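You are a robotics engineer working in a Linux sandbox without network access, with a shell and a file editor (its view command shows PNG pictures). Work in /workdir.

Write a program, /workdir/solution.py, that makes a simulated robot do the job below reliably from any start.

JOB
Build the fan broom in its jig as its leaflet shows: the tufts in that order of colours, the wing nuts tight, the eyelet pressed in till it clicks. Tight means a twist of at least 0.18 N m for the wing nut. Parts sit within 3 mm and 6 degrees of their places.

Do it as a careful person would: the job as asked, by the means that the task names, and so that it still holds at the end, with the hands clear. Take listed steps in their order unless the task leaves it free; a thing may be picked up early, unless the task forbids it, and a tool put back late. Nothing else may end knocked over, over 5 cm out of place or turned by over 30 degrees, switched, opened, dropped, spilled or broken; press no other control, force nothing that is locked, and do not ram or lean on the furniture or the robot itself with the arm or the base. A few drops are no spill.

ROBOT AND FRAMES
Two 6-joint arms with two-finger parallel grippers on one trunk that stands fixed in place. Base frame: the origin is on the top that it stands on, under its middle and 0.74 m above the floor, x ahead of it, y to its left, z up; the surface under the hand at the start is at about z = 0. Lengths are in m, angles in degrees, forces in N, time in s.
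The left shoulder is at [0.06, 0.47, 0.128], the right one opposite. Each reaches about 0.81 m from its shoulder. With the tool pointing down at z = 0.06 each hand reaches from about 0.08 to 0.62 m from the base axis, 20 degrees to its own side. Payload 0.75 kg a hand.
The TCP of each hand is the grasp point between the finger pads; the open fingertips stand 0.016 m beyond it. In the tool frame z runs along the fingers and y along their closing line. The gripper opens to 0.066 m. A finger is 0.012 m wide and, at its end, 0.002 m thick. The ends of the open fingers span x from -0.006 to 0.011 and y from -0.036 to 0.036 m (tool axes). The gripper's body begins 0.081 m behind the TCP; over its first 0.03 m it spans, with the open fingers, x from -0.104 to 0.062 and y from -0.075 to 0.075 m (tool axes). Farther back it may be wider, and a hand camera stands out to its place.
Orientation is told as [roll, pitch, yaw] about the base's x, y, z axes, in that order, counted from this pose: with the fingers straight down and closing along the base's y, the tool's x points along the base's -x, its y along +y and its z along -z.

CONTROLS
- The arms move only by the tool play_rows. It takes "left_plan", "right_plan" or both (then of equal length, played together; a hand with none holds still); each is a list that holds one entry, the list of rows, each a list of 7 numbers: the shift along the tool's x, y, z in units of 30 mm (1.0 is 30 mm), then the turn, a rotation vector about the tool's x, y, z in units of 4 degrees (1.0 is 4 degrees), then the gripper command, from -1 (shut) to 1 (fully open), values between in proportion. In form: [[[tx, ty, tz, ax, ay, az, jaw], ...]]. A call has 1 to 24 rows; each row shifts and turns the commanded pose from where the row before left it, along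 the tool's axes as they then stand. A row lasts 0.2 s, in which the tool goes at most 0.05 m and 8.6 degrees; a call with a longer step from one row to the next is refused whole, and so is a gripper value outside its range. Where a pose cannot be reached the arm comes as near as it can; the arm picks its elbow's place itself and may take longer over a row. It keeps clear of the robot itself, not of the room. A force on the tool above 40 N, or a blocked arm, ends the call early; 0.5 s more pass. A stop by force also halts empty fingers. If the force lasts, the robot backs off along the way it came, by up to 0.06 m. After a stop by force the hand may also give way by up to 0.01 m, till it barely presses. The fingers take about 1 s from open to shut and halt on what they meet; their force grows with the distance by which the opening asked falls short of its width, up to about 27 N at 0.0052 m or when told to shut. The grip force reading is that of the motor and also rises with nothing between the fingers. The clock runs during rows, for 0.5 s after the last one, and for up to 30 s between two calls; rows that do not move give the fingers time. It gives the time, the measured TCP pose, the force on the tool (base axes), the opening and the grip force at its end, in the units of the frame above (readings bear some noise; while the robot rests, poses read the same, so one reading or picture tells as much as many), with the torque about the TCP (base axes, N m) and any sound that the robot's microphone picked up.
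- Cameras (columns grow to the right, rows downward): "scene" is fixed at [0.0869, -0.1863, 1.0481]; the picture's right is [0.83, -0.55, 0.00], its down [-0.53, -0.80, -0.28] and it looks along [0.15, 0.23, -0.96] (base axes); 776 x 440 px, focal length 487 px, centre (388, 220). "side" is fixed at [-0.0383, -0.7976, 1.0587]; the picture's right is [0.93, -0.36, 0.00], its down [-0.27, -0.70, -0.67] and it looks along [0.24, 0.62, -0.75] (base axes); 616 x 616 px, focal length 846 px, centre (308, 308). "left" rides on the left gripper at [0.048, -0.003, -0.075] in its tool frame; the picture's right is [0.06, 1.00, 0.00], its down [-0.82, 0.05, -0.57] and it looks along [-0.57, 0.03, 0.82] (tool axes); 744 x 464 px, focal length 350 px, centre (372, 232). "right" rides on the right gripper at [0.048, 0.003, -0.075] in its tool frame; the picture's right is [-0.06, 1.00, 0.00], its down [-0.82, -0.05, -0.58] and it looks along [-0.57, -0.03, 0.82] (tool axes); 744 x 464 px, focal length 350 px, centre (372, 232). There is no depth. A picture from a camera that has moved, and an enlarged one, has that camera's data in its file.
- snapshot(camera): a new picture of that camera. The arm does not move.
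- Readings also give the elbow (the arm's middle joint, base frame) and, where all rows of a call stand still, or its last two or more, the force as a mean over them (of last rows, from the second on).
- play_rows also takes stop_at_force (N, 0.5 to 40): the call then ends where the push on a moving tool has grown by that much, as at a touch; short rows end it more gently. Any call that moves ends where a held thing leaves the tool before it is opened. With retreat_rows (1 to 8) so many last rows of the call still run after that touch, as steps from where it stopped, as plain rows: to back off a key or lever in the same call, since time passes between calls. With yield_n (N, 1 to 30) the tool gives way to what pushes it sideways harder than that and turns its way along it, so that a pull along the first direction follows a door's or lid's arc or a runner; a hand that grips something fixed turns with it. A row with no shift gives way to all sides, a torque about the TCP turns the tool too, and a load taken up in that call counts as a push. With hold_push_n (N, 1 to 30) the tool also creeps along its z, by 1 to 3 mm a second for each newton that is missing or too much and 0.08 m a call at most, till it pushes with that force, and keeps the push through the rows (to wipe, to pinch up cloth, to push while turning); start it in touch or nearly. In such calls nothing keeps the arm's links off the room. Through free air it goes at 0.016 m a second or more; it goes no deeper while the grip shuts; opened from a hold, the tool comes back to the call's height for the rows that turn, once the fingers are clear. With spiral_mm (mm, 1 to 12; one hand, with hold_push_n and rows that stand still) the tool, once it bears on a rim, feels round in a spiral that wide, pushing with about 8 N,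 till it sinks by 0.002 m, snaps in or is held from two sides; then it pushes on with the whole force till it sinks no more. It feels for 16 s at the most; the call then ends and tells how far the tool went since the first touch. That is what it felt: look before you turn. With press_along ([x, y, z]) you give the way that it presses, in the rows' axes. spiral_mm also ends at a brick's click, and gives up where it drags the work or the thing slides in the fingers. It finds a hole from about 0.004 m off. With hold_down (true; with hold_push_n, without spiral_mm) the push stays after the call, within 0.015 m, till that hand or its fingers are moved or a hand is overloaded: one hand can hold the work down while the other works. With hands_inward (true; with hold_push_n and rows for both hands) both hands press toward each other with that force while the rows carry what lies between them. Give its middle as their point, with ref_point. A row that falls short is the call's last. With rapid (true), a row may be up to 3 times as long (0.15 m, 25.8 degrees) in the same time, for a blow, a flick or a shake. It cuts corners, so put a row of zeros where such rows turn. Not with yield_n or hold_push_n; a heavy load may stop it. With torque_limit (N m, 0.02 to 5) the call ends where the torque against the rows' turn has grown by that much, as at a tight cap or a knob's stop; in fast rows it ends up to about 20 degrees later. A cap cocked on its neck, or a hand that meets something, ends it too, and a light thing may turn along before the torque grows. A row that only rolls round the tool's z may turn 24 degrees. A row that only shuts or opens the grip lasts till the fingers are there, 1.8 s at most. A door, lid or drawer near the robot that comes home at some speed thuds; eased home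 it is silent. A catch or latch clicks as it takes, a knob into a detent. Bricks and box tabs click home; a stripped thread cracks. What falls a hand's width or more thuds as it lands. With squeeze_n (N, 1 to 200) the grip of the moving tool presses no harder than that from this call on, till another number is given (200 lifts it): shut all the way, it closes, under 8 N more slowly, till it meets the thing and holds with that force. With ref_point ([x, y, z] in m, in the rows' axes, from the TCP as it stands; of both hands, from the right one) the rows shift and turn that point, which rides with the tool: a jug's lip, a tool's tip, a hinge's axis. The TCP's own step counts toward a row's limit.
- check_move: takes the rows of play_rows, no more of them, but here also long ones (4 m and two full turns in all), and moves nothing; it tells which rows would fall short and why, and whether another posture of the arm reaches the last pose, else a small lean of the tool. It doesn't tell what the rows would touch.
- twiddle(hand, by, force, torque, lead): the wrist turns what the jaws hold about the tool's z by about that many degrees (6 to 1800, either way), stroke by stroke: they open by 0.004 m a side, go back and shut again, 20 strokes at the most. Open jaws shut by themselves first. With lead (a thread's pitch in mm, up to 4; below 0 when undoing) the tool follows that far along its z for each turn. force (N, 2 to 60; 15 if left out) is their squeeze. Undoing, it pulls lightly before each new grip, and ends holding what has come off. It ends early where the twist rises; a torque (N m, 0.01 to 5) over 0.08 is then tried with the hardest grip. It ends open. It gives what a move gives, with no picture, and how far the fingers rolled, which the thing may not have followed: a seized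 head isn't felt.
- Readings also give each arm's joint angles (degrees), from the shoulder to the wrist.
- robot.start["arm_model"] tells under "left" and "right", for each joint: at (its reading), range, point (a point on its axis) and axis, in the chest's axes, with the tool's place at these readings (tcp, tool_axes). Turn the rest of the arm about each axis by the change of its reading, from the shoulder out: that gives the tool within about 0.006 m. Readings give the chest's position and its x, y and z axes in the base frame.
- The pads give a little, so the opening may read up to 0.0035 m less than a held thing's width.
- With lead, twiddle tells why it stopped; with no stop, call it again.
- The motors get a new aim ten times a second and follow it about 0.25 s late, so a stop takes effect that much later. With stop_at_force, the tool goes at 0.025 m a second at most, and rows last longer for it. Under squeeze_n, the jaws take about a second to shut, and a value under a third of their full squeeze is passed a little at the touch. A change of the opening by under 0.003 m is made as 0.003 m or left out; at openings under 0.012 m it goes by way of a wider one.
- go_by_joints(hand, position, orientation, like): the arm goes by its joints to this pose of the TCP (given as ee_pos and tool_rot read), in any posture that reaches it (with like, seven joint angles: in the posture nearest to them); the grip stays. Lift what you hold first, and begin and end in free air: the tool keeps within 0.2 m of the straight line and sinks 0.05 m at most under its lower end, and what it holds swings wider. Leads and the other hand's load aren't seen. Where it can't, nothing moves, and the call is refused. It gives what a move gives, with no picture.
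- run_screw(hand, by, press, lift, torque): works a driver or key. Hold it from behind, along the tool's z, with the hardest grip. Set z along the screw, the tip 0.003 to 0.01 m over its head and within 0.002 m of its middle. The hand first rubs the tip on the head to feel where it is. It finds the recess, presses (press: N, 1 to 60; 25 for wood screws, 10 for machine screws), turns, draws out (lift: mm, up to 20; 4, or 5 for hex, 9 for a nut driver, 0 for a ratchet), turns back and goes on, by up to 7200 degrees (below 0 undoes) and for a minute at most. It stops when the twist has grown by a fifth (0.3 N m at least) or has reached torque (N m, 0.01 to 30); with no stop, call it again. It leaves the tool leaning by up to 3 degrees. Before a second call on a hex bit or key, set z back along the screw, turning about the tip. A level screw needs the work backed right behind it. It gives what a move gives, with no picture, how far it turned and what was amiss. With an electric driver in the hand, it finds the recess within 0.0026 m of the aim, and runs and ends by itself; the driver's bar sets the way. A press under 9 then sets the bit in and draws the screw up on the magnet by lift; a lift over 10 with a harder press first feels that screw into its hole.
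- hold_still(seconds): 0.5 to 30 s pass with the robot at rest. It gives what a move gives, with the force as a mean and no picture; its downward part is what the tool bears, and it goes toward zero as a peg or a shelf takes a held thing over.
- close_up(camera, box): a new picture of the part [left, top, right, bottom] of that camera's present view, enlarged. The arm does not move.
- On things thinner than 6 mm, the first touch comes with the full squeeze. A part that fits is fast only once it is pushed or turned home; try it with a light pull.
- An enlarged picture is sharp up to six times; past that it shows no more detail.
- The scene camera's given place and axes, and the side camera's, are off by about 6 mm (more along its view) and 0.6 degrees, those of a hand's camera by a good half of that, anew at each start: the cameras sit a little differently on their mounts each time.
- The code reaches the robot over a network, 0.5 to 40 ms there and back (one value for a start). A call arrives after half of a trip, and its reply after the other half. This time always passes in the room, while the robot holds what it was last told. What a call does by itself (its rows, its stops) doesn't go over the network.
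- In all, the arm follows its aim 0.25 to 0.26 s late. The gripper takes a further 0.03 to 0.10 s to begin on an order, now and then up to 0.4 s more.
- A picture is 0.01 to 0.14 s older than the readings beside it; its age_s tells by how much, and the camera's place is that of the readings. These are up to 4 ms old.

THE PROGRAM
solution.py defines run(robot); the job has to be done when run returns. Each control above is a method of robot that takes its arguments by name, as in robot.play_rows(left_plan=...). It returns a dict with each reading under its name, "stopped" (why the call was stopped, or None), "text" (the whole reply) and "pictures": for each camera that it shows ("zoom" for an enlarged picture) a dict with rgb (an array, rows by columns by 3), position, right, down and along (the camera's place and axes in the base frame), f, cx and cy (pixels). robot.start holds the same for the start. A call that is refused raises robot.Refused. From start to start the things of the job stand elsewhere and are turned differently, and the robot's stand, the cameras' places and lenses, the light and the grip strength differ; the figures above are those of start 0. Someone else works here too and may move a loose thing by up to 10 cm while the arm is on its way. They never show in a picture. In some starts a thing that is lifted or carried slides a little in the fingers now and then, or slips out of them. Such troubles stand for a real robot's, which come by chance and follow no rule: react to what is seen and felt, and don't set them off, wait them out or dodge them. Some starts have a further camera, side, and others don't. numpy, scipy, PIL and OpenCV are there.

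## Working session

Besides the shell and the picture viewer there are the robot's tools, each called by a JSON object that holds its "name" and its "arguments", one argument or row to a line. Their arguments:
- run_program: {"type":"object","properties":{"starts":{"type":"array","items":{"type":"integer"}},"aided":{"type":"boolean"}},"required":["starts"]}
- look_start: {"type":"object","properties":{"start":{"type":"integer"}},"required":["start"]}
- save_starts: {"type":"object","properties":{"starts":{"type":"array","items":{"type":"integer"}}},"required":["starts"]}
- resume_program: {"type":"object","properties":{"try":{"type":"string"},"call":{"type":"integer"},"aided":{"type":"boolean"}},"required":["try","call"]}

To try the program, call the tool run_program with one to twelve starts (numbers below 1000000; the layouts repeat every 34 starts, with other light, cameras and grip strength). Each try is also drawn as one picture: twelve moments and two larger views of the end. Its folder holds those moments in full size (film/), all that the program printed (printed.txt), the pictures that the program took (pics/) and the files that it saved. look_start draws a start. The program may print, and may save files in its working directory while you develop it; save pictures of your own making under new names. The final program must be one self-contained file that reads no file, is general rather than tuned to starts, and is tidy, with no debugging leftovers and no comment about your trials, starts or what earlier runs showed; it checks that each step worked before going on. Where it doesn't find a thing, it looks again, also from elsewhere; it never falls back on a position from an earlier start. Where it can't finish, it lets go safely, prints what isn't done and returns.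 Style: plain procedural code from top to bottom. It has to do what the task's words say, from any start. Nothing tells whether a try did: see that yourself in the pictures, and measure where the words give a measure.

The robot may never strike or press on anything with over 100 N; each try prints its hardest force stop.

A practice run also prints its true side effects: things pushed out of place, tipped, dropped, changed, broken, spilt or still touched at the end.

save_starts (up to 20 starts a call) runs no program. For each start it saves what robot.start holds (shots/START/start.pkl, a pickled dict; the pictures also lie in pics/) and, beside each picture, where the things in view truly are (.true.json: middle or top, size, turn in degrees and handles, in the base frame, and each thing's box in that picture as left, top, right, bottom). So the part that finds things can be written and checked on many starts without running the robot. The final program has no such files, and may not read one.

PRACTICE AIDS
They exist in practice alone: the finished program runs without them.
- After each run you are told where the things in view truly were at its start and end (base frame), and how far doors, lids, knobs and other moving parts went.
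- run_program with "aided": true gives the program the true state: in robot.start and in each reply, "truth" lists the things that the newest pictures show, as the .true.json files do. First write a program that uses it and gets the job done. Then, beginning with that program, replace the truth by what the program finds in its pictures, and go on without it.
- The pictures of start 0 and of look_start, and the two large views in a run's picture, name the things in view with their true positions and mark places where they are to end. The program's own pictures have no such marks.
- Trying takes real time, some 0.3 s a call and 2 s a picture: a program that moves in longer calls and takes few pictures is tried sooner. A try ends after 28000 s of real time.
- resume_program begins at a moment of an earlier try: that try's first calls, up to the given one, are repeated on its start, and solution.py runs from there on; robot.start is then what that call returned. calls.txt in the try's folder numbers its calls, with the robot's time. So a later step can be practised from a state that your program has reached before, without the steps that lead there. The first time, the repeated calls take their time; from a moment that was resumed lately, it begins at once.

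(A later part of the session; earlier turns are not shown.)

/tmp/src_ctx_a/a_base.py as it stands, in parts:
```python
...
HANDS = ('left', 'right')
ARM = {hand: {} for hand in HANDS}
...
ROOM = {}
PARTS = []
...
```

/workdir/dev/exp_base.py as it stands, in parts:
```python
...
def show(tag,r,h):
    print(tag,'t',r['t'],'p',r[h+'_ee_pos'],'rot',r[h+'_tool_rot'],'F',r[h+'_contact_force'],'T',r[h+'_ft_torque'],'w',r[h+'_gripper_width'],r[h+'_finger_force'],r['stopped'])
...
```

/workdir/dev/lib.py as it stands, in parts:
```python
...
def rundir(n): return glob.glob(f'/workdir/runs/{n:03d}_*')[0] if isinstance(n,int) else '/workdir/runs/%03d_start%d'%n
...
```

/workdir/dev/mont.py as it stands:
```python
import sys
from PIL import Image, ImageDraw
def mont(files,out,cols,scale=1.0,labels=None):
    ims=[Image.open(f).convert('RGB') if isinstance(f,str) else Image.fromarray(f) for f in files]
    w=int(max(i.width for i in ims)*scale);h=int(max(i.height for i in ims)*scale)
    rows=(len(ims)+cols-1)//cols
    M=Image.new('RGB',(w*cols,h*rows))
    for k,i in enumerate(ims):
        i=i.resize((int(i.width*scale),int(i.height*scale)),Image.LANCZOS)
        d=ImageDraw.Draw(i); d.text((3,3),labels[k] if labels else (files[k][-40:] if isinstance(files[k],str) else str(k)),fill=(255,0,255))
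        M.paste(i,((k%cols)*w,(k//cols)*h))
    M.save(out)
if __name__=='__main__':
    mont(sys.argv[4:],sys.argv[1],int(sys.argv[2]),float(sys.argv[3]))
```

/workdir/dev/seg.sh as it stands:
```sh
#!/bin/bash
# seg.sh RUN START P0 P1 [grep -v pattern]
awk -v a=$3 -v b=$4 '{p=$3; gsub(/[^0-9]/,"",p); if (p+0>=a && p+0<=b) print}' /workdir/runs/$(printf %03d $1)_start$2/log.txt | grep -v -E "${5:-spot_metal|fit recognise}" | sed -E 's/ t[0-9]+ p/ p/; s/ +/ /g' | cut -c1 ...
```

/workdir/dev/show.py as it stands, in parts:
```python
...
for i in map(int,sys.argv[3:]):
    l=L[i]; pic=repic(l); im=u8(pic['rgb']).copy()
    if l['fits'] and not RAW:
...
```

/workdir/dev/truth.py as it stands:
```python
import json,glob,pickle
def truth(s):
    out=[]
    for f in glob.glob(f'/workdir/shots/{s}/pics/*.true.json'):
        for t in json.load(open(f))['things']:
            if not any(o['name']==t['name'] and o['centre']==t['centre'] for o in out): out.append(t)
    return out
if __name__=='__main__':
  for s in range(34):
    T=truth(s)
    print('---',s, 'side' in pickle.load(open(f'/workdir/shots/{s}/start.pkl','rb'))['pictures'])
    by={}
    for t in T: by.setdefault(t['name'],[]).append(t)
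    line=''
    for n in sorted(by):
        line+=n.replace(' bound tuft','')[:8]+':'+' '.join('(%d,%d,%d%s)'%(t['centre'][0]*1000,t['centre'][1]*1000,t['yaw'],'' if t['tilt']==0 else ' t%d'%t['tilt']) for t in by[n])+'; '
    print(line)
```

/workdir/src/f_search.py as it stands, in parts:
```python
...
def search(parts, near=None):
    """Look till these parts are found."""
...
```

{"name": "run_program", "arguments": {
  "starts": [2,3,8,11,29,14,17,5],
  "aided": true
}}

```text
start 2: the program ran to its end; ended at 474 s after 457 calls; force stops 0; side effects: none; picture: runs/039_start2/film.png
truly, at the start (base frame, m): green bound tuft middle [0.165, -0.012, 0.007], turned 71.0 degrees; red bound tuft middle [0.493, 0.324, 0.007], turned -90.0 degrees; yellow bound tuft middle [0.097, 0.236, 0.007], turned 90.0 degrees; blue bound tuft middle [0.433, 0.265, 0.007], turned -90.0 degrees; yellow bound tuft middle [0.625, 0.323, 0.007], turned 162.0 degrees; red bound tuft middle [0.246, 0.441, 0.007], turned -149.0 degrees; green bound tuft middle [0.302, 0.213, 0.007], turned -22.0 degrees; clamp bar middle [0.273, -0.304, 0.005], turned -78.0 degrees; washer middle [0.51, -0.155, 0.013], turned -90.0 degrees; washer middle [0.51, -0.21, 0.013], turned -90.0 degrees; washer middle [0.51, -0.265, 0.013], turned -90.0 degrees; wing nut middle [0.125, -0.24, 0.007], turned 68.0 degrees; wing nut middle [0.547, -0.071, 0.007], turned 90.0 degrees; wing nut middle [0.127, -0.144, 0.007], turned -175.0 degrees; hanging eyelet middle [0.435, -0.304, 0.011], turned 136.0 degrees; broom stock middle [0.385, -0.075, 0.033], turned -90.0 degrees
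truly, at the end (base frame, m): green bound tuft middle [0.492, 0.053, 0.027], turned -127.0 degrees; red bound tuft middle [0.459, 0.071, 0.027], turned -115.0 degrees; yellow bound tuft middle [0.425, 0.083, 0.027], turned -103.0 degrees; blue bound tuft middle [0.387, 0.087, 0.027], turned -90.0 degrees; yellow bound tuft middle [0.351, 0.084, 0.027], turned -79.0 degrees; red bound tuft middle [0.315, 0.073, 0.027], turned -67.0 degrees; green bound tuft middle [0.282, 0.054, 0.027], turned -54.0 degrees; clamp bar middle [0.28, -0.3, 0.005], turned -78.0 degrees; washer middle [0.51, -0.155, 0.013], turned -90.0 degrees; washer middle [0.51, -0.21, 0.013], turned -90.0 degrees; washer middle [0.51, -0.265, 0.013], turned -90.0 degrees; wing nut middle [0.125, -0.24, 0.007], turned 68.0 degrees; wing nut middle [0.547, -0.071, 0.007], turned 90.0 degrees; wing nut middle [0.127, -0.144, 0.007], turned -175.0 degrees; hanging eyelet middle [0.435, -0.304, 0.011], turned 136.0 degrees; broom stock middle [0.385, -0.075, 0.033], turned -91.0 degrees
capped

start 3: the program ran to its end; ended at 503 s after 543 calls; force stops 0; side effects: none; picture: runs/039_start3/film.png
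truly, at the start (base frame, m): green bound tuft middle [0.281, 0.274, 0.007], turned -90.0 degrees; red bound tuft middle [0.399, 0.271, 0.007], turned -97.0 degrees; yellow bound tuft middle [0.093, -0.085, 0.007], turned 86.0 degrees; blue bound tuft middle [0.325, 0.134, 0.007], turned 12.0 degrees; yellow bound tuft middle [0.576, 0.371, 0.007], turned -90.0 degrees; red bound tuft middle [0.107, 0.233, 0.007], turned -78.0 degrees; green bound tuft middle [0.207, 0.293, 0.007], turned -97.0 degrees; clamp bar middle [0.341, -0.495, 0.005], turned 106.0 degrees; washer middle [0.46, -0.205, 0.013], turned -90.0 degrees; washer middle [0.462, -0.264, 0.013], turned -94.0 degrees; washer middle [0.46, -0.315, 0.013], turned -90.0 degrees; wing nut middle [0.419, -0.38, 0.007], turned -62.0 degrees; wing nut middle [0.165, -0.124, 0.007], turned -119.0 degrees; wing nut middle [0.014, -0.256, 0.007], turned 100.0 degrees; hanging eyelet middle [0.24, -0.314, 0.011], turned -49.0 degrees; broom stock middle [0.335, -0.125, 0.033], turned -90.0 degrees
truly, at the end (base frame, m): green bound tuft middle [0.441, 0.003, 0.027], turned -128.0 degrees; red bound tuft middle [0.263, 0.022, 0.027], turned -67.0 degrees; yellow bound tuft middle [0.373, 0.033, 0.027], turned -104.0 degrees; blue bound tuft middle [0.335, 0.038, 0.027], turned -91.0 degrees; yellow bound tuft middle [0.299, 0.034, 0.027], turned -79.0 degrees; red bound tuft middle [0.409, 0.022, 0.027], turned -116.0 degrees; green bound tuft middle [0.231, 0.004, 0.027], turned -55.0 degrees; clamp bar middle [0.333, -0.054, 0.039], turned -89.0 degrees; washer middle [0.252, -0.063, 0.053], turned -15.0 degrees; washer middle [0.416, -0.064, 0.044], turned -20.0 degrees; washer middle [0.334, -0.057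, 0.044], turned -177.0 degrees; wing nut middle [0.419, -0.38, 0.007], turned -62.0 degrees; wing nut middle [0.165, -0.124, 0.007], turned -119.0 degrees; wing nut middle [0.014, -0.256, 0.007], turned 100.0 degrees; hanging eyelet middle [0.24, -0.314, 0.011], turned -49.0 degrees; broom stock middle [0.334, -0.125, 0.033], turned -90.0 degrees
capped

start 8: the program ran to its end; ended at 704 s after 646 calls; force stops 0; side effects: none; picture: runs/039_start8/film.png
truly, at the start (base frame, m): green bound tuft middle [0.135, 0.081, 0.007], turned 62.0 degrees; red bound tuft middle [0.443, 0.274, 0.007], turned -90.0 degrees; yellow bound tuft middle [0.15, 0.321, 0.007], turned 90.0 degrees; blue bound tuft middle [0.361, 0.325, 0.007], turned -74.0 degrees; yellow bound tuft middle [0.566, 0.254, 0.007], turned -94.0 degrees; red bound tuft middle [0.413, 0.14, 0.007], turned -5.0 degrees; green bound tuft middle [0.259, 0.251, 0.007], turned -106.0 degrees; clamp bar middle [0.288, -0.45, 0.005], turned -50.0 degrees; washer middle [0.46, -0.205, 0.013], turned -90.0 degrees; washer middle [0.46, -0.26, 0.013], turned -90.0 degrees; washer middle [0.463, -0.309, 0.013], turned -89.0 degrees; wing nut middle [0.061, -0.111, 0.007], turned 177.0 degrees; wing nut middle [0.189, -0.095, 0.007], turned -177.0 degrees; wing nut middle [0.194, -0.227, 0.007], turned -87.0 degrees; hanging eyelet middle [0.139, -0.126, 0.011], turned 72.0 degrees; broom stock middle [0.335, -0.125, 0.033], turned -90.0 degrees
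truly, at the end (base frame, m): green bound tuft middle [0.232, 0.006, 0.027], turned -54.0 degrees; red bound tuft middle [0.411, 0.024, 0.027], turned -115.0 degrees; yellow bound tuft middle [0.375, 0.036, 0.027], turned -103.0 degrees; blue bound tuft middle [0.336, 0.039, 0.027], turned -89.0 degrees; yellow bound tuft middle [0.3, 0.036, 0.027], turned -78.0 degrees; red bound tuft middle [0.265, 0.025, 0.027], turned -66.0 degrees; green bound tuft middle [0.441, 0.004, 0.027], turned -126.0 degrees; clamp bar middle [0.336, -0.053, 0.039], turned -91.0 degrees; washer middle [0.254, -0.062, 0.044], turned -64.0 degrees; washer middle [0.336, -0.056, 0.044], turned -62.0 degrees; washer middle [0.418, -0.065, 0.044], turned -19.0 degrees; wing nut middle [0.061, -0.111, 0.007], turned 177.0 degrees; wing nut middle [0.189, -0.095, 0.007], turned -177.0 degrees; wing nut middle [0.209, -0.209, 0.006], turned -105.0 degrees; hanging eyelet middle [0.139, -0.126, 0.011], turned 72.0 degrees; top flange middle [0.325, -0.74, 0.009], turned -90.0 degrees
capped

start 11: the program ran to its end; ended at 598 s after 589 calls; force stops 0; side effects: none; picture: runs/039_start11/film.png
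truly, at the start (base frame, m): green bound tuft middle [0.284, 0.243, 0.007], turned -90.0 degrees; red bound tuft middle [0.392, 0.189, 0.007], turned 132.0 degrees; yellow bound tuft middle [0.171, 0.286, 0.007], turned -92.0 degrees; blue bound tuft middle [0.057, 0.175, 0.007], turned 54.0 degrees; yellow bound tuft middle [0.578, 0.338, 0.007], turned 6.0 degrees; red bound tuft middle [0.226, 0.267, 0.007], turned -89.0 degrees; green bound tuft middle [0.187, -0.144, 0.007], turned 93.0 degrees; clamp bar middle [0.271, -0.377, 0.005], turned 177.0 degrees; washer middle [0.46, -0.205, 0.013], turned -90.0 degrees; washer middle [0.463, -0.249, 0.013], turned -93.0 degrees; washer middle [0.462, -0.3, 0.013], turned -94.0 degrees; wing nut middle [0.209, 0.089, 0.007], turned 138.0 degrees; wing nut middle [0.366, -0.279, 0.007], turned 173.0 degrees; wing nut middle [0.12, -0.267, 0.007], turned -101.0 degrees; hanging eyelet middle [0.401, -0.428, 0.011], turned -120.0 degrees; broom stock middle [0.335, -0.125, 0.033], turned -90.0 degrees
truly, at the end (base frame, m): green bound tuft middle [0.231, 0.003, 0.027], turned -55.0 degrees; red bound tuft middle [0.263, 0.022, 0.027], turned -67.0 degrees; yellow bound tuft middle [0.373, 0.033, 0.027], turned -103.0 degrees; blue bound tuft middle [0.336, 0.037, 0.027], turned -91.0 degrees; yellow bound tuft middle [0.298, 0.033, 0.027], turned -79.0 degrees; red bound tuft middle [0.409, 0.021, 0.027], turned -115.0 degrees; green bound tuft middle [0.439, 0.004, 0.027], turned -125.0 degrees; clamp bar middle [0.335, -0.055, 0.039], turned -90.0 degrees; washer middle [0.252, -0.065, 0.044], turned -82.0 degrees; washer middle [0.417, -0.065, 0.044], turned -1.0 degrees; washer middle [0.334, -0.058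, 0.044], turned 96.0 degrees; wing nut middle [0.09, -0.194, 0.01], turned -19.0 degrees; wing nut middle [0.366, -0.279, 0.007], turned 173.0 degrees; wing nut middle [0.12, -0.267, 0.007], turned -101.0 degrees; hanging eyelet middle [0.401, -0.428, 0.011], turned -120.0 degrees; broom stock middle [0.335, -0.126, 0.033], turned -90.0 degrees
capped

start 29: the program ran to its end; ended at 1099 s after 921 calls; force stops 0; side effects: br nut2 on the floor; picture: runs/039_start29/film.png
truly, at the start (base frame, m): green bound tuft middle [0.331, 0.424, 0.007], turned -90.0 degrees; red bound tuft middle [0.511, 0.531, 0.007], turned -76.0 degrees; yellow bound tuft middle [0.045, 0.22, 0.007], turned 113.0 degrees; blue bound tuft middle [0.502, 0.34, 0.007], turned -80.0 degrees; yellow bound tuft middle [0.614, 0.435, 0.007], turned -80.0 degrees; red bound tuft middle [0.186, 0.356, 0.007], turned -97.0 degrees; green bound tuft middle [0.418, 0.392, 0.007], turned -97.0 degrees; clamp bar middle [0.439, -0.373, 0.005], turned 5.0 degrees; washer middle [0.51, -0.055, 0.013], turned -90.0 degrees; washer middle [0.508, -0.114, 0.013], turned -94.0 degrees; washer middle [0.51, -0.165, 0.013], turned -90.0 degrees; wing nut middle [0.211, 0.207, 0.007], turned -143.0 degrees; wing nut middle [0.285, -0.148, 0.007], turned -4.0 degrees; wing nut middle [0.076, -0.065, 0.007], turned -86.0 degrees; hanging eyelet middle [0.139, -0.052, 0.011], turned 153.0 degrees; broom stock middle [0.385, 0.025, 0.033], turned -90.0 degrees
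truly, at the end (base frame, m): green bound tuft middle [0.235, 0.217, 0.021], turned -60.0 degrees; red bound tuft middle [0.459, 0.173, 0.027], turned -114.0 degrees; yellow bound tuft middle [0.349, 0.185, 0.027], turned -77.0 degrees; blue bound tuft middle [0.386, 0.189, 0.027], turned -90.0 degrees; yellow bound tuft middle [0.424, 0.185, 0.027], turned -102.0 degrees; red bound tuft middle [0.315, 0.175, 0.027], turned -67.0 degrees; green bound tuft middle [0.49, 0.155, 0.027], turned -125.0 degrees; clamp bar middle [0.386, 0.097, 0.038], turned -90.0 degrees; washer middle [0.47, 0.087, 0.044], turned -99.0 degrees; washer middle [0.387, 0.095, 0.044], turned -102.0 degrees; washer middle [0.304, 0.089, 0.044], turned -85.0 degrees; wing nut middle [0.469, 0.086, 0.055], turned 98.0 degrees; wing nut middle [0.285, -0.148, 0.007], turned -4.0 degrees; wing nut middle [0.141, -0.328, -0.734], turned 156.0 degrees; hanging eyelet middle [0.139, -0.052, 0.011], turned 153.0 degrees
capped

start 14: the program ran to its end; ended at 694 s after 637 calls; force stops 0; side effects: none; picture: runs/039_start14/film.png
truly, at the start (base frame, m): green bound tuft middle [0.281, 0.324, 0.007], turned -90.0 degrees; red bound tuft middle [0.418, 0.304, 0.007], turned -76.0 degrees; yellow bound tuft middle [0.023, 0.142, 0.007], turned -61.0 degrees; blue bound tuft middle [0.62, 0.399, 0.007], turned -84.0 degrees; yellow bound tuft middle [0.376, 0.171, 0.007], turned -178.0 degrees; red bound tuft middle [0.148, 0.318, 0.007], turned -100.0 degrees; green bound tuft middle [0.34, 0.305, 0.007], turned -89.0 degrees; clamp bar middle [0.067, -0.153, 0.005], turned -63.0 degrees; washer middle [0.46, -0.155, 0.013], turned -90.0 degrees; washer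 middle [0.462, -0.194, 0.013], turned -87.0 degrees; washer middle [0.461, -0.249, 0.013], turned -84.0 degrees; wing nut middle [0.341, -0.227, 0.007], turned 136.0 degrees; wing nut middle [0.15, 0.029, 0.007], turned -130.0 degrees; wing nut middle [0.293, -0.466, 0.007], turned 92.0 degrees; hanging eyelet middle [0.534, -0.295, 0.011], turned -178.0 degrees; top flange middle [0.325, -0.69, 0.009], turned -90.0 degrees
truly, at the end (base frame, m): green bound tuft middle [0.23, 0.053, 0.027], turned -54.0 degrees; red bound tuft middle [0.408, 0.072, 0.027], turned -114.0 degrees; yellow bound tuft middle [0.371, 0.084, 0.027], turned -101.0 degrees; blue bound tuft middle [0.336, 0.087, 0.027], turned -90.0 degrees; yellow bound tuft middle [0.298, 0.083, 0.027], turned -77.0 degrees; red bound tuft middle [0.263, 0.072, 0.027], turned -66.0 degrees; green bound tuft middle [0.443, 0.056, 0.027], turned -126.0 degrees; clamp bar middle [0.335, -0.004, 0.039], turned -90.0 degrees; washer middle [0.253, -0.014, 0.044], turned -141.0 degrees; washer middle [0.418, -0.015, 0.044], turned -7.0 degrees; washer middle [0.335, -0.008, 0.044], turned 20.0 degrees; wing nut middle [0.589, -0.341, 0.006], turned 121.0 degrees; wing nut middle [0.15, 0.029, 0.007], turned -130.0 degrees; wing nut middle [0.293, -0.466, 0.007], turned 92.0 degrees; hanging eyelet middle [0.534, -0.295, 0.011], turned -178.0 degrees; top flange middle [0.325, -0.69, 0.009], turned -90.0 degrees
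capped

start 17: the program ran to its end; ended at 572 s after 571 calls; force stops 0; side effects: none; picture: runs/039_start17/film.png
truly, at the start (base frame, m): green bound tuft middle [0.412, 0.13, 0.007], turned 161.0 degrees; red bound tuft middle [0.5, 0.275, 0.007], turned -91.0 degrees; yellow bound tuft middle [0.194, -0.142, 0.007], turned 88.0 degrees; blue bound tuft middle [0.439, 0.274, 0.007], turned -90.0 degrees; yellow bound tuft middle [0.623, 0.274, 0.007], turned -21.0 degrees; red bound tuft middle [0.177, 0.225, 0.007], turned -6.0 degrees; green bound tuft middle [0.341, 0.276, 0.007], turned -121.0 degrees; clamp bar middle [0.312, -0.466, 0.005], turned -86.0 degrees; washer middle [0.51, -0.205, 0.013], turned -90.0 degrees; washer middle [0.51, -0.25, 0.013], turned -89.0 degrees; washer middle [0.51, -0.315, 0.013], turned -90.0 degrees; wing nut middle [0.108, 0.032, 0.007], turned 5.0 degrees; wing nut middle [0.115, -0.236, 0.007], turned 36.0 degrees; wing nut middle [0.271, -0.312, 0.007], turned -31.0 degrees; hanging eyelet middle [0.434, -0.382, 0.011], turned -109.0 degrees; broom stock middle [0.385, -0.125, 0.033], turned -90.0 degrees
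truly, at the end (base frame, m): green bound tuft middle [0.488, 0.005, 0.027], turned -125.0 degrees; red bound tuft middle [0.458, 0.022, 0.027], turned -115.0 degrees; yellow bound tuft middle [0.421, 0.034, 0.027], turned -102.0 degrees; blue bound tuft middle [0.385, 0.037, 0.027], turned -91.0 degrees; yellow bound tuft middle [0.349, 0.034, 0.027], turned -79.0 degrees; red bound tuft middle [0.313, 0.022, 0.027], turned -66.0 degrees; green bound tuft middle [0.281, 0.004, 0.027], turned -55.0 degrees; clamp bar middle [0.385, -0.054, 0.039], turned -90.0 degrees; washer middle [0.334, -0.535, 0.001], turned 161.0 degrees; washer middle [0.51, -0.25, 0.013], turned -89.0 degrees; washer middle [0.51, -0.315, 0.013], turned -90.0 degrees; wing nut middle [0.108, 0.032, 0.007], turned 5.0 degrees; wing nut middle [0.115, -0.236, 0.007], turned 36.0 degrees; wing nut middle [0.271, -0.312, 0.007], turned -31.0 degrees; hanging eyelet middle [0.434, -0.382, 0.011], turned -109.0 degrees; top flange middle [0.375, -0.74, 0.009], turned -90.0 degrees
capped

start 5: the program ran to its end; ended at 454 s after 457 calls; force stops 0; side effects: none; picture: runs/039_start5/film.png
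truly, at the start (base frame, m): green bound tuft middle [0.026, 0.164, 0.007], turned -56.0 degrees; red bound tuft middle [0.493, 0.324, 0.007], turned -90.0 degrees; yellow bound tuft middle [0.221, 0.356, 0.007], turned -106.0 degrees; blue bound tuft middle [0.44, 0.339, 0.007], turned -91.0 degrees; yellow bound tuft middle [0.566, 0.363, 0.007], turned -95.0 degrees; red bound tuft middle [0.181, 0.006, 0.007], turned 78.0 degrees; green bound tuft middle [0.344, 0.351, 0.007], turned -97.0 degrees; clamp bar middle [0.253, -0.266, 0.005], turned -5.0 degrees; washer middle [0.51, -0.155, 0.013], turned -90.0 degrees; washer middle [0.51, -0.21, 0.013], turned -90.0 degrees; washer middle [0.512, -0.253, 0.013], turned -93.0 degrees; wing nut middle [0.369, -0.273, 0.007], turned 65.0 degrees; wing nut middle [0.141, -0.198, 0.007], turned 88.0 degrees; wing nut middle [0.566, -0.297, 0.007], turned 50.0 degrees; hanging eyelet middle [0.497, -0.331, 0.011], turned 0.0 degrees; broom stock middle [0.385, -0.075, 0.033], turned -90.0 degrees
truly, at the end (base frame, m): green bound tuft middle [0.491, 0.053, 0.027], turned -127.0 degrees; red bound tuft middle [0.315, 0.073, 0.027], turned -67.0 degrees; yellow bound tuft middle [0.348, 0.083, 0.027], turned -78.0 degrees; blue bound tuft middle [0.386, 0.087, 0.027], turned -90.0 degrees; yellow bound tuft middle [0.423, 0.083, 0.027], turned -102.0 degrees; red bound tuft middle [0.459, 0.071, 0.027], turned -115.0 degrees; green bound tuft middle [0.281, 0.054, 0.027], turned -55.0 degrees; clamp bar middle [0.264, -0.255, 0.005], turned -9.0 degrees; washer middle [0.51, -0.155, 0.013], turned -90.0 degrees; washer middle [0.51, -0.21, 0.013], turned -90.0 degrees; washer middle [0.512, -0.253, 0.013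], turned -93.0 degrees; wing nut middle [0.369, -0.273, 0.007], turned 65.0 degrees; wing nut middle [0.141, -0.198, 0.007], turned 88.0 degrees; wing nut middle [0.566, -0.297, 0.007], turned 50.0 degrees; hanging eyelet middle [0.497, -0.331, 0.011], turned 0.0 degrees; broom stock middle [0.385, -0.075, 0.033], turned -90.0 degrees
capped
```

```bash
cd /workdir; python3 dev/sum.py 39; awk 'NR%8==1' /tmp/load.txt
```

```text
== 2 S BL@22+ YL@35+ YL@48+ RL@61+ RL@74+ GL@87+ GL@100+ cR@113{a pose is out of reach} cR@116{a pose is out of reach} cR@119{a pose is out of reach} cR@122{a pose is out of reach} cR@125{a pose is out of reach}{capped} real 490 s
== 3 S BL@25+ YL@38+ YL@51+ RL@64+ RL@77+ GL@90+ GL@103~+ cR@116+ wR@130+ wR@144+ wR@158{washer was not seen in its seat}S{no hold on washer is within reach}{capped} real 609 s
== 5 S BL@24+ YL@37+ YL@50+ RL@63+ RL@76+ GL@89+ GL@102+ cR@115{a pose is out of reach} cR@118{a pose is out of reach}{right arm was stopped: stopped in row 5 (r}S cR@122{a pose is out of reach}{right arm was stopped: stopped in row 5 (r}S cR@126{a pose is out of reach} cR@129{a pose is out of reach}{capped} real 496 s
== 8 S BL@22+ YL@35+ YL@48+ RL@61+ RL@74+ GL@87+ GL@100- GR@113+ cR@126+ wR@140+ wR@154+ wR@168~+ nr(16)@182{fingers missed nut} nr(16)@184{nut was not where it had been seen}S nr(16)@200{nut was not where it had been seen}S{no hold on nut is within reach}{capped} real 824 s
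== 11 S nl(21)@27 BL@32+ YL@45+ YL@58+ RL@71+ RL@84+ GL@97+ GR@110+ cR@123+ wR@137+ wR@151+ wR@165~x{washer was not seen in its seat}S{no hold on washer is within reach}{capped} real 705 s
== 14 S Yl@25 BL@30+ YL@43+ YL@56+ RL@69~+ RL@82+ GL@95+ GL@108+ cR@121+ wR@135+ wR@149+ wR@163+ nr(108)@177{nut was not where it had been seen}S nr(17)@213{nut was not where it had been seen}S{no hold on nut is within reach}{capped} real 857 s
== 17 S Gl@25 BL@30+ YL@43+ YR@56+ RL@69+ RL@82x+ GL@103+ GR@116+ cR@129+ wR@143- wR@157? wr(109)@158 wr(101)@163 wr(101)@168{capped} real 607 s
== 29 S nl(19)@35 BL@40+ YL@53+ YL@66+ RL@79+ RL@92? RL@93+ GL@106+ GL@119- GL@132+ cr@145 cL@150+ wR@164~+ wR@178+ wR@192+ nL@206+T nr(107)@224{nut was gone when hand came down}S nr(22)@247? nr(23)@248{nut was not where it had been seen}S nr(109)@260{nut was gone when hand came down}S nr(110)@273{nut was gone when hand came down}S nr(110)@284 nr(16)@289<thud,><thud>{right arm was stopped: stopped in row 14 (}{capped} real 1325 s
20:46:44 0.36 33.3 ps  0.6 python3.13  0.4 process_api 
20:52:44 2.01 26.7 python3.13 18.4 python3.13 18.1 python3.13 
20:58:45 1.41 18.0 python3.13 16.8 python3.13 16.0 python3.13 
21:04:45 0.13 13.5 python3.13  0.6 python3.13  0.6 kdamond.0 
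21:10:45 0.06  0.6 python3.13  0.5 kdamond.0  0.5 process_api 
```

```bash
cd /workdir; X="spot_metal|fit recognise|fit look_at_seat|sink"; dev/seg.sh 39 3 158 176 "$X"; echo; dev/seg.sh 39 11 165 196 "$X"; echo;  dev/seg.sh 39 17 143 163 "$X"
```

```text
[481 p158] fit check_seat washer 0.79 150 [-0.2 0.2 0.9 0.1 0.1 0.5]
[481 p158] check_seat True [-0.2 -0.2 0.9 -0.1 0.1 0.5] [([335, -57, 44], -177.0, 0, [0.043, 0.046])]
[481 p158] plan ===== washer ([458, -202, 13], 0, 0) right seat w22/34 lean 0,0 cost 2
[483 p159] find_again ([461, -203, 13], 0, 0)
[485 p160] fit pick washer 0.78 151 [-2.4 0.2 0.2 0.4 -0.1 0. ]
[494 p161] held ['pick'] [ 0.1 -0.9 0.1] 0.83/1 [('err', [-1, 2, 1], 'tilt 0/0')]
[494 p161] pick True width 20.7
[496 p162] held ['look_past'] [ 0.1 -0.2 0.1] 0.82/1 [('err', [-1, 2, 2], 'tilt 0/1')]
[498 p164] find_mark [-0. 0.1]
[503 p164] lower [-0.2 1.5 -0.9] [ 0. -0.4 -0.2]
[504 p165] held ['try_seat'] [ 0. -0. 0.] 0.83/1 [('err', [-1, 2, 2], 'tilt 1/0')]
[505 p166] look_at_seat over entry 10.5 [-1.4 -0.4]
[507 p166] lower [ 1.2 -0.4 0.8] [ 0.3 -0.5 -0.2]
[508 p167] held ['try_seat'] [ 0.1 -0.1 0.1] 0.83/1 [('err', [-1, 2, 2], 'tilt 1/0')]
[509 p168] look_at_seat over entry 6.1 [-0.8 -1.2]
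[515 p168] lower [0.8 0. 3.2] [ 1. -1.3 -0.1]
[516 p169] held ['try_seat'] [-0. 0. -0.] 0.27/30 [('err', [-2, 2, 0], 'tilt 2/56')]
[517 p170] look_at_seat over entry -4.2 [0.3 0.7]
[519 p170] lower [ 0.5 0.5 -0.5] [-0.1 0.1 -0. ]
[519 p170] try_seat True (-0.2, 0) cpu 4.9
[524 p172] fit check_seat washer 0.13 24 [-0. 0.5 1.8 -1.1 0. 0.2]
[524 p172] check_seat TROUBLE the washer was not seen in its seat
[524 p172] insert TROUBLE the washer was not seen in its seat
[524 p172] bring TROUBLE the washer was not seen in its seat

[524 p165] fit check_seat washer 0.69 140 [-0.7 -0.5 1. 0.1 -0.2 -0.1]
[524 p165] check_seat True [-0.8 -0.1 1. -0. -0.2 -0.1] [([334, -58, 44], 96.0, 0, [0.043, 0.046])]
[524 p165] plan ===== washer ([461, -203, 13], 0, 0) right seat w22/34 lean 0,0 cost 3
[526 p166] find_again ([461, -203, 13], 14, 0)
[528 p167] fit pick washer 0.78 165 [ 0.3 -1.1 0.7 0.5 0. -0. ]
[535 p168] held ['pick'] [ 0.4 0. -0.3] 0.78/1 [('err', [1, 0, 1], 'tilt 1/1')]
[535 p168] pick True width 20.3
[537 p169] held ['look_past'] [ 0.2 -0.4 0.3] 0.77/1 [('err', [1, 1, 1], 'tilt 0/1')]
[539 p171] find_mark [0. 0.1]
[543 p171] lower [-0. 0.7 -0.2] [-0.6 0.7 0.1]
[544 p172] held ['try_seat'] [-0.1 0.1 -0.1] 0.81/1 [('err', [1, 1, 2], 'tilt 1/1')]
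[545 p173] look_at_seat over entry 8.3 [-1.2 1.1]
[547 p173] lower [-0.3 0.6 0.6] [-0.5 0.6 0.2]
[548 p174] held ['try_seat'] [ 0.1 -0.1 0.3] 0.77/1 [('err', [1, 0, 1], 'tilt 1/1')]
[549 p175] look_at_seat over entry 5.4 [-1.8 -0.8]
[555 p175] lower [ 1.4 -0.1 3.5] [ 1.1 -1.3 -0.2]
[556 p176] held ['try_seat'] [ 0.4 -0.1 12.1] SLID 0.94/3 [('err', [1, 1, 2], 'tilt 12/13')]
[557 p177] look_at_seat over entry -1.2 [ 0.3 -0.7]
[558 p177] try_seat False (-0.2, 0) cpu 3.1
[560 p178] held ['look_past'] [-0.1 0.2 -0.2] 0.92/1 [('err', [1, 1, 1], 'tilt 0/0')]
[562 p180] find_mark [0. 0.1]
[566 p180] lower [0.5 0.8 0.6] [-0.3 0.8 0.1]
[567 p181] held ['try_seat'] [ 0. -0.1 0.1] 0.93/1 [('err', [1, 2, 1], 'tilt 1/1')]
[568 p182] look_at_seat over entry 10.3 [-1. 0.3]
[571 p182] lower [-1.1 -0.2 -2.2] [-0.7 1.3 -0. ]
[572 p183] held ['try_seat'] [ 0. -0. 0.] 0.94/1 [('err', [1, 1, 1], 'tilt 1/2')]
[573 p184] look_at_seat over entry 2.8 [-1.9 0.1]
[577 p184] lower [-0.3 0.1 -0.6] [-0.4 0.9 -0.1]
[578 p185] held ['try_seat'] [ 0. -0.3 -0.5] 0.73/1 [('err', [1, 0, 1], 'tilt 0/1')]
[579 p186] look_at_seat over entry -5.4 [-1.3 -0.1]
[580 p186] lower [ 0.2 -0.1 0.6] [-0. -0. -0.]
[580 p186] try_seat True (-1.1, 0) cpu 2.7
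[585 p188] fit check_seat washer 0.27 46 [-1.3 -3.2 1.1 0.9 -0.2 0.4]
[585 p188] check_seat TROUBLE the washer was not seen in its seat
[585 p188] insert TROUBLE the washer was not seen in its seat
[585 p188] bring TROUBLE the washer was not seen in its seat
[589 p191] scan right missing []
[589 p191] search True [('washer', ([252, -61, 44], 1, 0))]
[589 p191] plan TROUBLE no hold on the washer is within reach
[589 p191] bring TROUBLE no hold on the washer is within reach
[589 p191] plan TROUBLE no hold on the washer is within reach
[589 p191] bring TROUBLE no hold on the washer is within reach
[589 p191] plan TROUBLE no hold on the washer is within reach
[589 p191] bring TROUBLE no hold on the washer is within reach
[589 p191] plan TROUBLE no hold on the washer is within reach
[589 p191] bring TROUBLE no hold on the washer is within reach
[589 p191] CAP TROUBLE capped
[589 p191] real 705 s, in calls 512 s

[456 p143] fit fit_coloured clamp 0.79 107 [-1.2 1.8 0.2 0.2 0.2 -0.1]
[456 p143] check_seat True [-0.4 0.4 -0.4 0.4 0.2 -0.2] [([384, -54, 39], -90.0, 0, [0.034, 0.043])]
[456 p143] plan ===== washer ([510, -204, 13], 1, 0) right seat w22/34 lean 7,7 cost 4
[459 p144] find_again ([510, -206, 13], 30, 0)
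[461 p145] fit pick washer 0.86 162 [ 0.2 -0. 2. 0.4 -0.1 -0.2]
[470 p146] held ['pick'] [ 1.5 0.1 -0.3] 0.73/1 [('err', [0, -1, 2], 'tilt 1/0')]
[470 p146] pick True width 19.5
[473 p147] held ['look_past'] [ 0.1 -0.2 0.3] 0.81/1 [('err', [1, -1, 2], 'tilt 0/1')]
[475 p149] find_mark [ 0.1 -0. ]
[479 p149] lower [-0.6 -1.2 -2.4] [ 0.2 -0.4 -0.2]
[480 p150] held ['try_seat'] [-0. 0.1 -0.2] 0.74/1 [('err', [1, -1, 1], 'tilt 0/0')]
[481 p151] look_at_seat over entry 7.6 [-0.8 -1.1]
[484 p151] lower [ 0.8 -1. -0.6] [ 0.4 -0.3 -0.5]
[485 p152] held ['try_seat'] [-0. 0. -0.1] 0.74/1 [('err', [1, -1, 2], 'tilt 0/0')]
[486 p153] look_at_seat over entry 4.1 [ 0.8 -1. ]
[491 p153] lower [-0.1 0.5 -1.1] [ 0.4 -0.3 -0.1]
[492 p154] held ['try_seat'] [ 0. -0. 0.1] 0.72/1 [('err', [1, -2, 1], 'tilt 0/0')]
[493 p155] look_at_seat over entry -5.6 [0.5 0.9]
[494 p155] lower [-0.2 -0.1 -0.3] [ 0. 0. -0.]
[494 p155] try_seat True (-0.2, 0) cpu 2.8
[499 p157] fit check_seat washer 0.46 78 [-0.9 0.8 3.3 2.6 2.4 -0.1]
[499 p157] check_seat False [ 1.1 -0.6 3.3 -1.9 -3. -0.1] [([466, -65, 44], 54.0, 0, [0.043, 0.046])]
[499 p157] plan ===== washer ([467, -63, 47], 165, 4) right seat w22/34 lean 8,7 cost 4
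[502 p158] find_again ([467, -66, 44], -59, 0)
[502 p158] pick False width 66.0
[502 p158] plan ===== washer ([467, -66, 44], -59, 0) right rest [ 510. -535.] w22/34 lean 0,0 cost 109 cpu 2.1
[505 p159] find_again ([467, -66, 44], -165, 0)
[510 p160] fit pick washer 0.72 153 [-0.4 0.8 2. 0.1 -0.1 0.4]
[518 p161] held ['pick'] [-0.3 0. -0.6] 0.87/1 [('err', [0, 0, 1], 'tilt 1/0')]
[518 p161] pick True width 20.6
[521 p162] held ['put_down'] [ 0.1 -0.2 0.3] 0.73/1 [('err', [-1, -1, 4], 'tilt 0/1')]
[527 p163] find_again ([513, -535, 1], -119, 0)
[527 p163] plan ===== washer ([513, -535, 1], -119, 0) right rest [ 330. -535.] w22/34 lean 0,0 cost 101 cpu 2.0
```

```bash
cd /workdir/dev; python3 show.py 39 3 167 168 169 171; cp ../viz/show.png /tmp/a.png; python3 show.py 39 11 175 184 187; cp ../viz/show.png /tmp/b.png;  python3 show.py 39 17 153 156 157; python3 -c "
import cv2,numpy as np
a,b,c=[cv2.imread(f) for f in('/tmp/a.png','/tmp/b.png','/workdir/viz/show.png')]
cv2.imwrite('/workdir/viz/show.png',np.vstack([a,b,c]))"
```

```text
(no output)
```

View /workdir/viz/show.png

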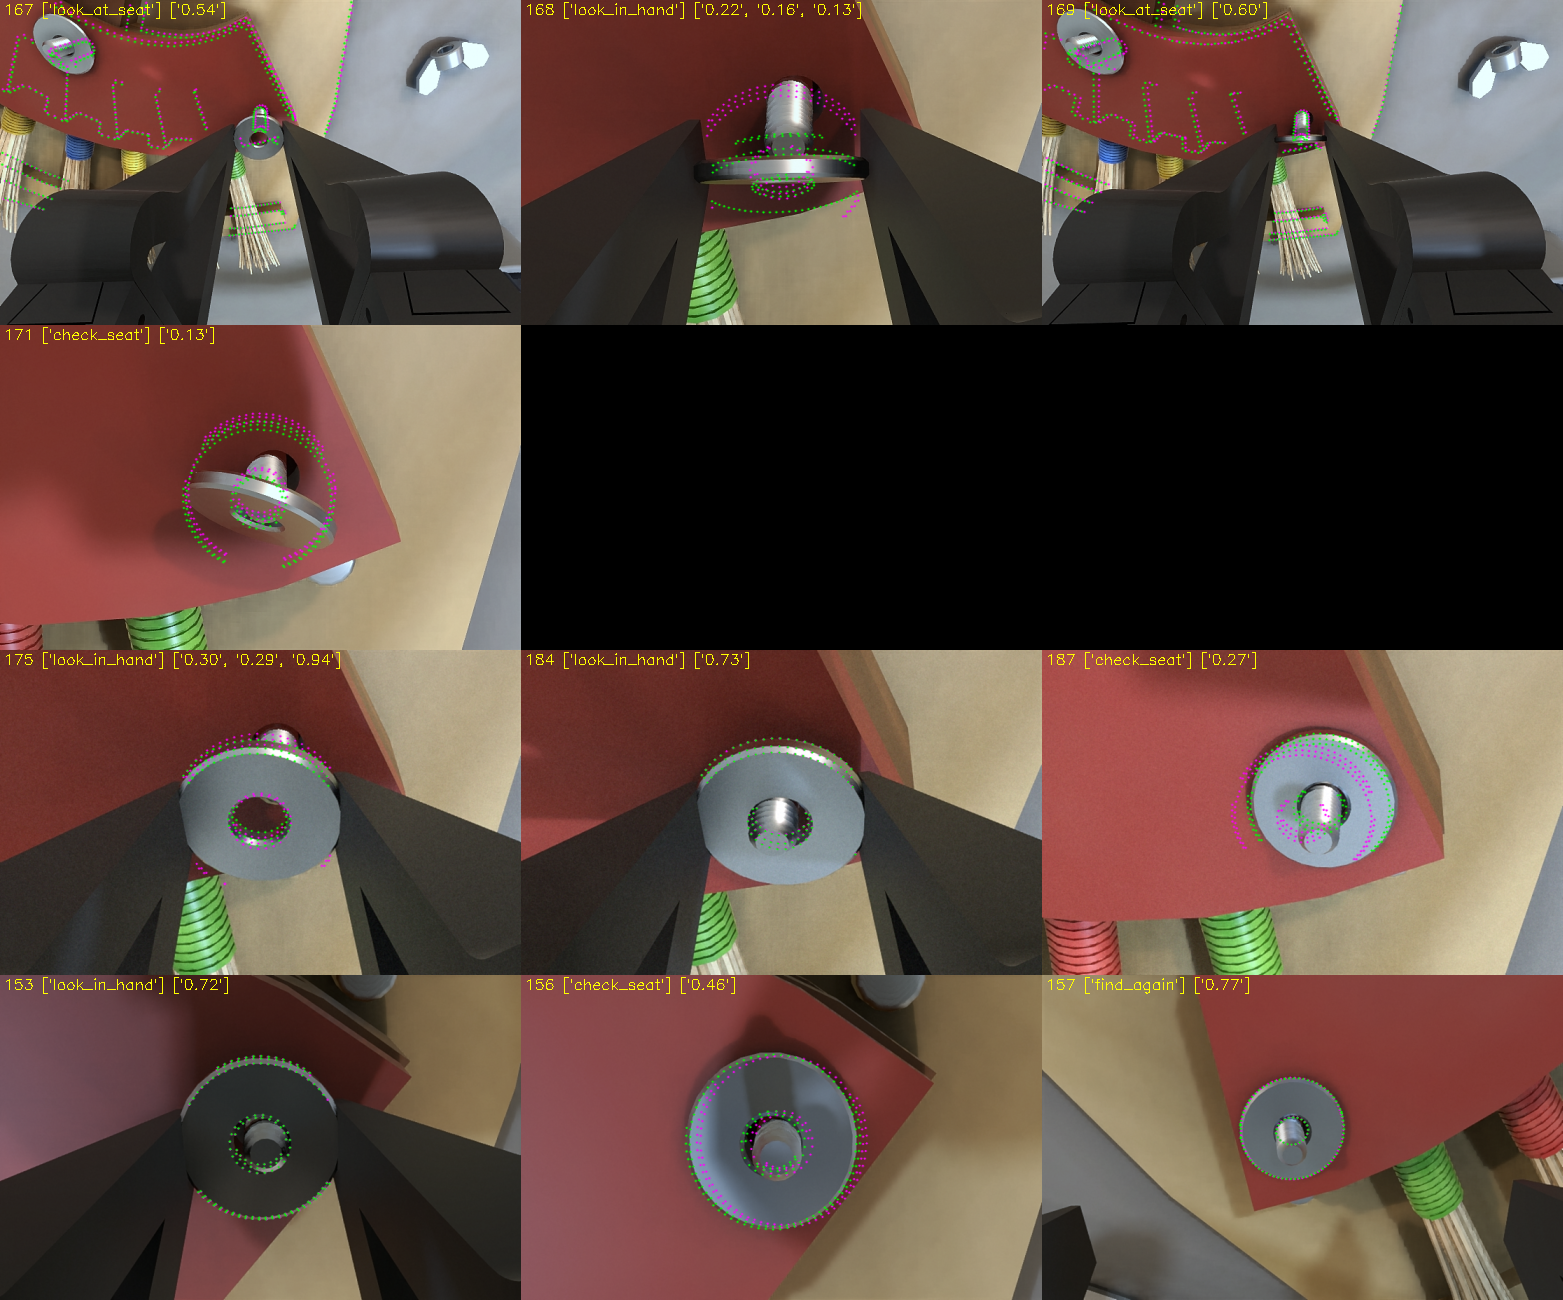

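```bash
cd /workdir; cat > dev/looks.py <<'EOF'
import sys,re,glob
run=int(sys.argv[1])
for d in sorted(glob.glob('/workdir/runs/%03d_*'%run)):
    if sys.argv[2:] and d.split('start')[1] not in sys.argv[2:]: continue
    out=[]
    for l in open(d+'/log.txt'):
        if 'plan =====' in l:
            kind=l.split('=====')[1].split()[0]; on=kind in('washer','nut','clamp','hanging','eyelet') and ' seat ' in l
            if on: out.append('\n  %s%s'%(kind[0],l.split()[2][:-1]))
        m=re.search(r'fit look_at_seat jig (\S+) (\d+) \[(.*?)\]',l)
        if m and on: v=[float(x) for x in m.group(3).split()]; out.append(' %s/%s(%.1f %.1f %.1f)'%(m.group(1)[1:],m.group(2),*v[:3]))
        if 'try_seat' in l and 'held' not in l and on: out.append(' OK' if 'True' in l else ' MISS')
    print(d[-8:],''.join(out))
EOF
python3 dev/looks.py 39 3 11 8 14 29
```

```text
_start11 
  cp123 .89/162(-0.0 -1.4 0.3) .82/207(-0.0 0.6 0.1) .86/207(0.0 -0.1 -0.1) .89/180(-0.2 -0.0 0.5) OK .61/353(-0.1 0.2 -0.5)
  wp137 .84/325(-0.0 -0.5 0.5) .76/233(0.0 -0.3 -0.1) .75/227(-0.1 -0.0 0.1) .76/208(-0.1 -0.0 -0.1) OK .80/394(0.2 0.0 -0.3)
  wp151 .75/152(0.3 -0.2 0.1) .71/158(-0.3 -0.2 -0.2) .69/151(-0.2 -0.2 0.5) .66/140(0.2 0.2 -0.5) OK .80/268(0.1 -0.1 -0.1)
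  wp165 .91/110(0.1 0.1 0.3) .67/98(0.8 0.8 1.4) .64/96(-0.7 1.8 -0.2) .62/97(0.1 0.5 0.0) MISS .89/140(0.4 0.1 0.1) .84/133(-0.2 0.5 0.3) .81/131(0.2 -0.5 -0.5) .76/124(-0.2 -0.1 0.1) OK .76/221(1.1 3.5 -1.3)
_start14 
  cp121 .84/124(0.3 -0.4 0.6) .84/164(0.3 0.1 -0.0) .83/145(-0.2 0.2 -0.0) .80/133(-0.1 -0.3 0.2) OK .53/264(-0.0 0.2 -0.5)
  wp135 .77/210(-0.1 -0.4 0.6) .72/186(0.2 -0.2 -0.6) .72/179(-0.2 0.1 0.1) .60/126(-0.1 0.0 0.1) OK .84/395(0.4 -0.0 0.0)
  wp149 .86/205(0.4 -0.2 0.8) .80/195(0.1 0.3 -0.1) .80/180(-0.4 -0.1 -0.2) .78/155(0.3 0.2 0.1) OK .82/325(0.1 -0.5 -0.1)
  wp163 .84/265(1.1 1.6 0.9) .78/235(-0.2 0.0 0.0) .76/216(-0.2 0.1 0.1) .72/180(-0.4 -0.4 -0.1) OK .93/383(-0.0 -1.0 0.1)
_start29 
  cp150 .92/118(-0.4 -0.1 0.2) .86/179(-0.2 -0.3 -0.1) .83/159(0.1 -0.3 -0.2) .86/141(-0.2 0.1 0.3) OK .58/293(-0.0 0.3 -0.4)
  wp164 .90/184(0.6 -0.9 -0.0) .85/134(0.3 -0.7 -0.2) .83/111(0.1 0.1 -0.2) .87/109(-0.0 -0.6 -0.5) OK .82/208(-0.5 0.3 0.9)
  wp178 .95/219(0.6 -1.3 -0.5) .84/162(0.0 0.4 0.0) .81/151(0.2 -0.0 -0.0) .84/146(0.9 1.4 2.3) OK .87/288(-0.7 -0.6 -2.2)
  wp192 .78/175(1.1 0.7 -0.2) .84/212(0.1 0.4 0.4) .84/212(-0.0 0.0 -0.1) .87/198(-0.1 -0.0 0.5) OK .85/309(-0.1 -0.5 -0.6)
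  np206 .94/161(0.2 -0.1 0.0) .84/160(-0.4 0.1 0.3) .82/136(-0.1 -0.1 0.1) .85/120(0.4 0.1 -0.1) OK .85/242(0.5 -0.4 -0.5)
9_start3 
  cp116 .81/145(-0.6 -1.0 0.9) .83/224(0.4 0.2 -0.3) .85/215(0.1 0.2 0.5) .80/180(-0.4 -0.2 -0.4) OK .57/333(-0.0 0.4 -0.0)
  wp130 .83/331(-1.3 1.0 0.9) .72/244(-0.1 -0.2 -0.4) .71/227(0.2 -0.0 -0.2) .68/190(-0.1 -0.2 0.3) OK .82/424(1.0 -0.9 -0.3)
  wp144 .84/287(-1.2 -0.8 0.4) .89/313(0.1 -0.0 0.2) .91/304(-0.2 -0.1 -0.2) .90/273(0.2 0.0 0.3) OK .90/471(0.4 0.1 -0.2)
  wp158 .92/119(-0.5 -1.2 0.5) .59/99(-1.3 1.7 -1.4) .54/89(0.1 1.8 -0.7) .60/98(0.8 -0.0 2.5) OK .77/215(0.3 -2.1 -0.5)
9_start8 
  cp126 .82/138(1.1 -1.0 0.1) .79/201(-0.8 -0.3 0.5) .79/192(-0.2 -0.2 -0.2) .83/173(-0.0 -0.3 -0.2) OK .61/345(0.1 1.0 -0.4)
  wp140 .71/195(0.7 -2.2 0.7) .52/127(-0.1 -0.3 1.4) .53/123(0.5 0.5 -1.4) .45/91(-0.3 0.1 -0.1) OK .74/348(0.1 0.4 -0.3)
  wp154 .72/145(1.8 -1.3 0.8) .67/138(-0.0 1.5 0.7) .67/133(-1.0 -1.3 -1.1) .63/120(0.4 -0.3 0.2) OK .80/270(0.1 0.6 -0.7)
  wp168 .90/117(1.3 -0.5 -0.9) .75/70(-0.2 -0.1 0.6) .59/77(0.1 2.6 -0.1) .48/64(1.7 1.4 -0.3) OK .84/182(-1.4 -2.3 0.2)
```

```bash
cd /workdir/dev; cat >> lib.py <<'EOF'
_MOM={}
def at_moment(run,l):
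    if run not in _MOM: _MOM[run]=list(pickle.load(open(rundir(run)+'/moments.pkl','rb')).values())
    a,r,p,n,idx,cams=min(_MOM[run],key=lambda m:abs(m[3]-l['call']+.6))
    ROOM.update(r); PARTS[:]=[dict(q) for q in p]; ARM.update({h:dict(v) for h,v in a.items()})
    for h in HANDS: ARM[h]['part']=PARTS[idx[h][0]] if idx[h] else None
EOF
sed -i 's/    l=L\[i\]; pic=repic(l);/    l=L[i]; at_moment(run,l); pic=repic(l);/' show.py; COLS=2 S=1.05 python3 show.py 39 11 170 172 174 186
```

```text
(no output)
```

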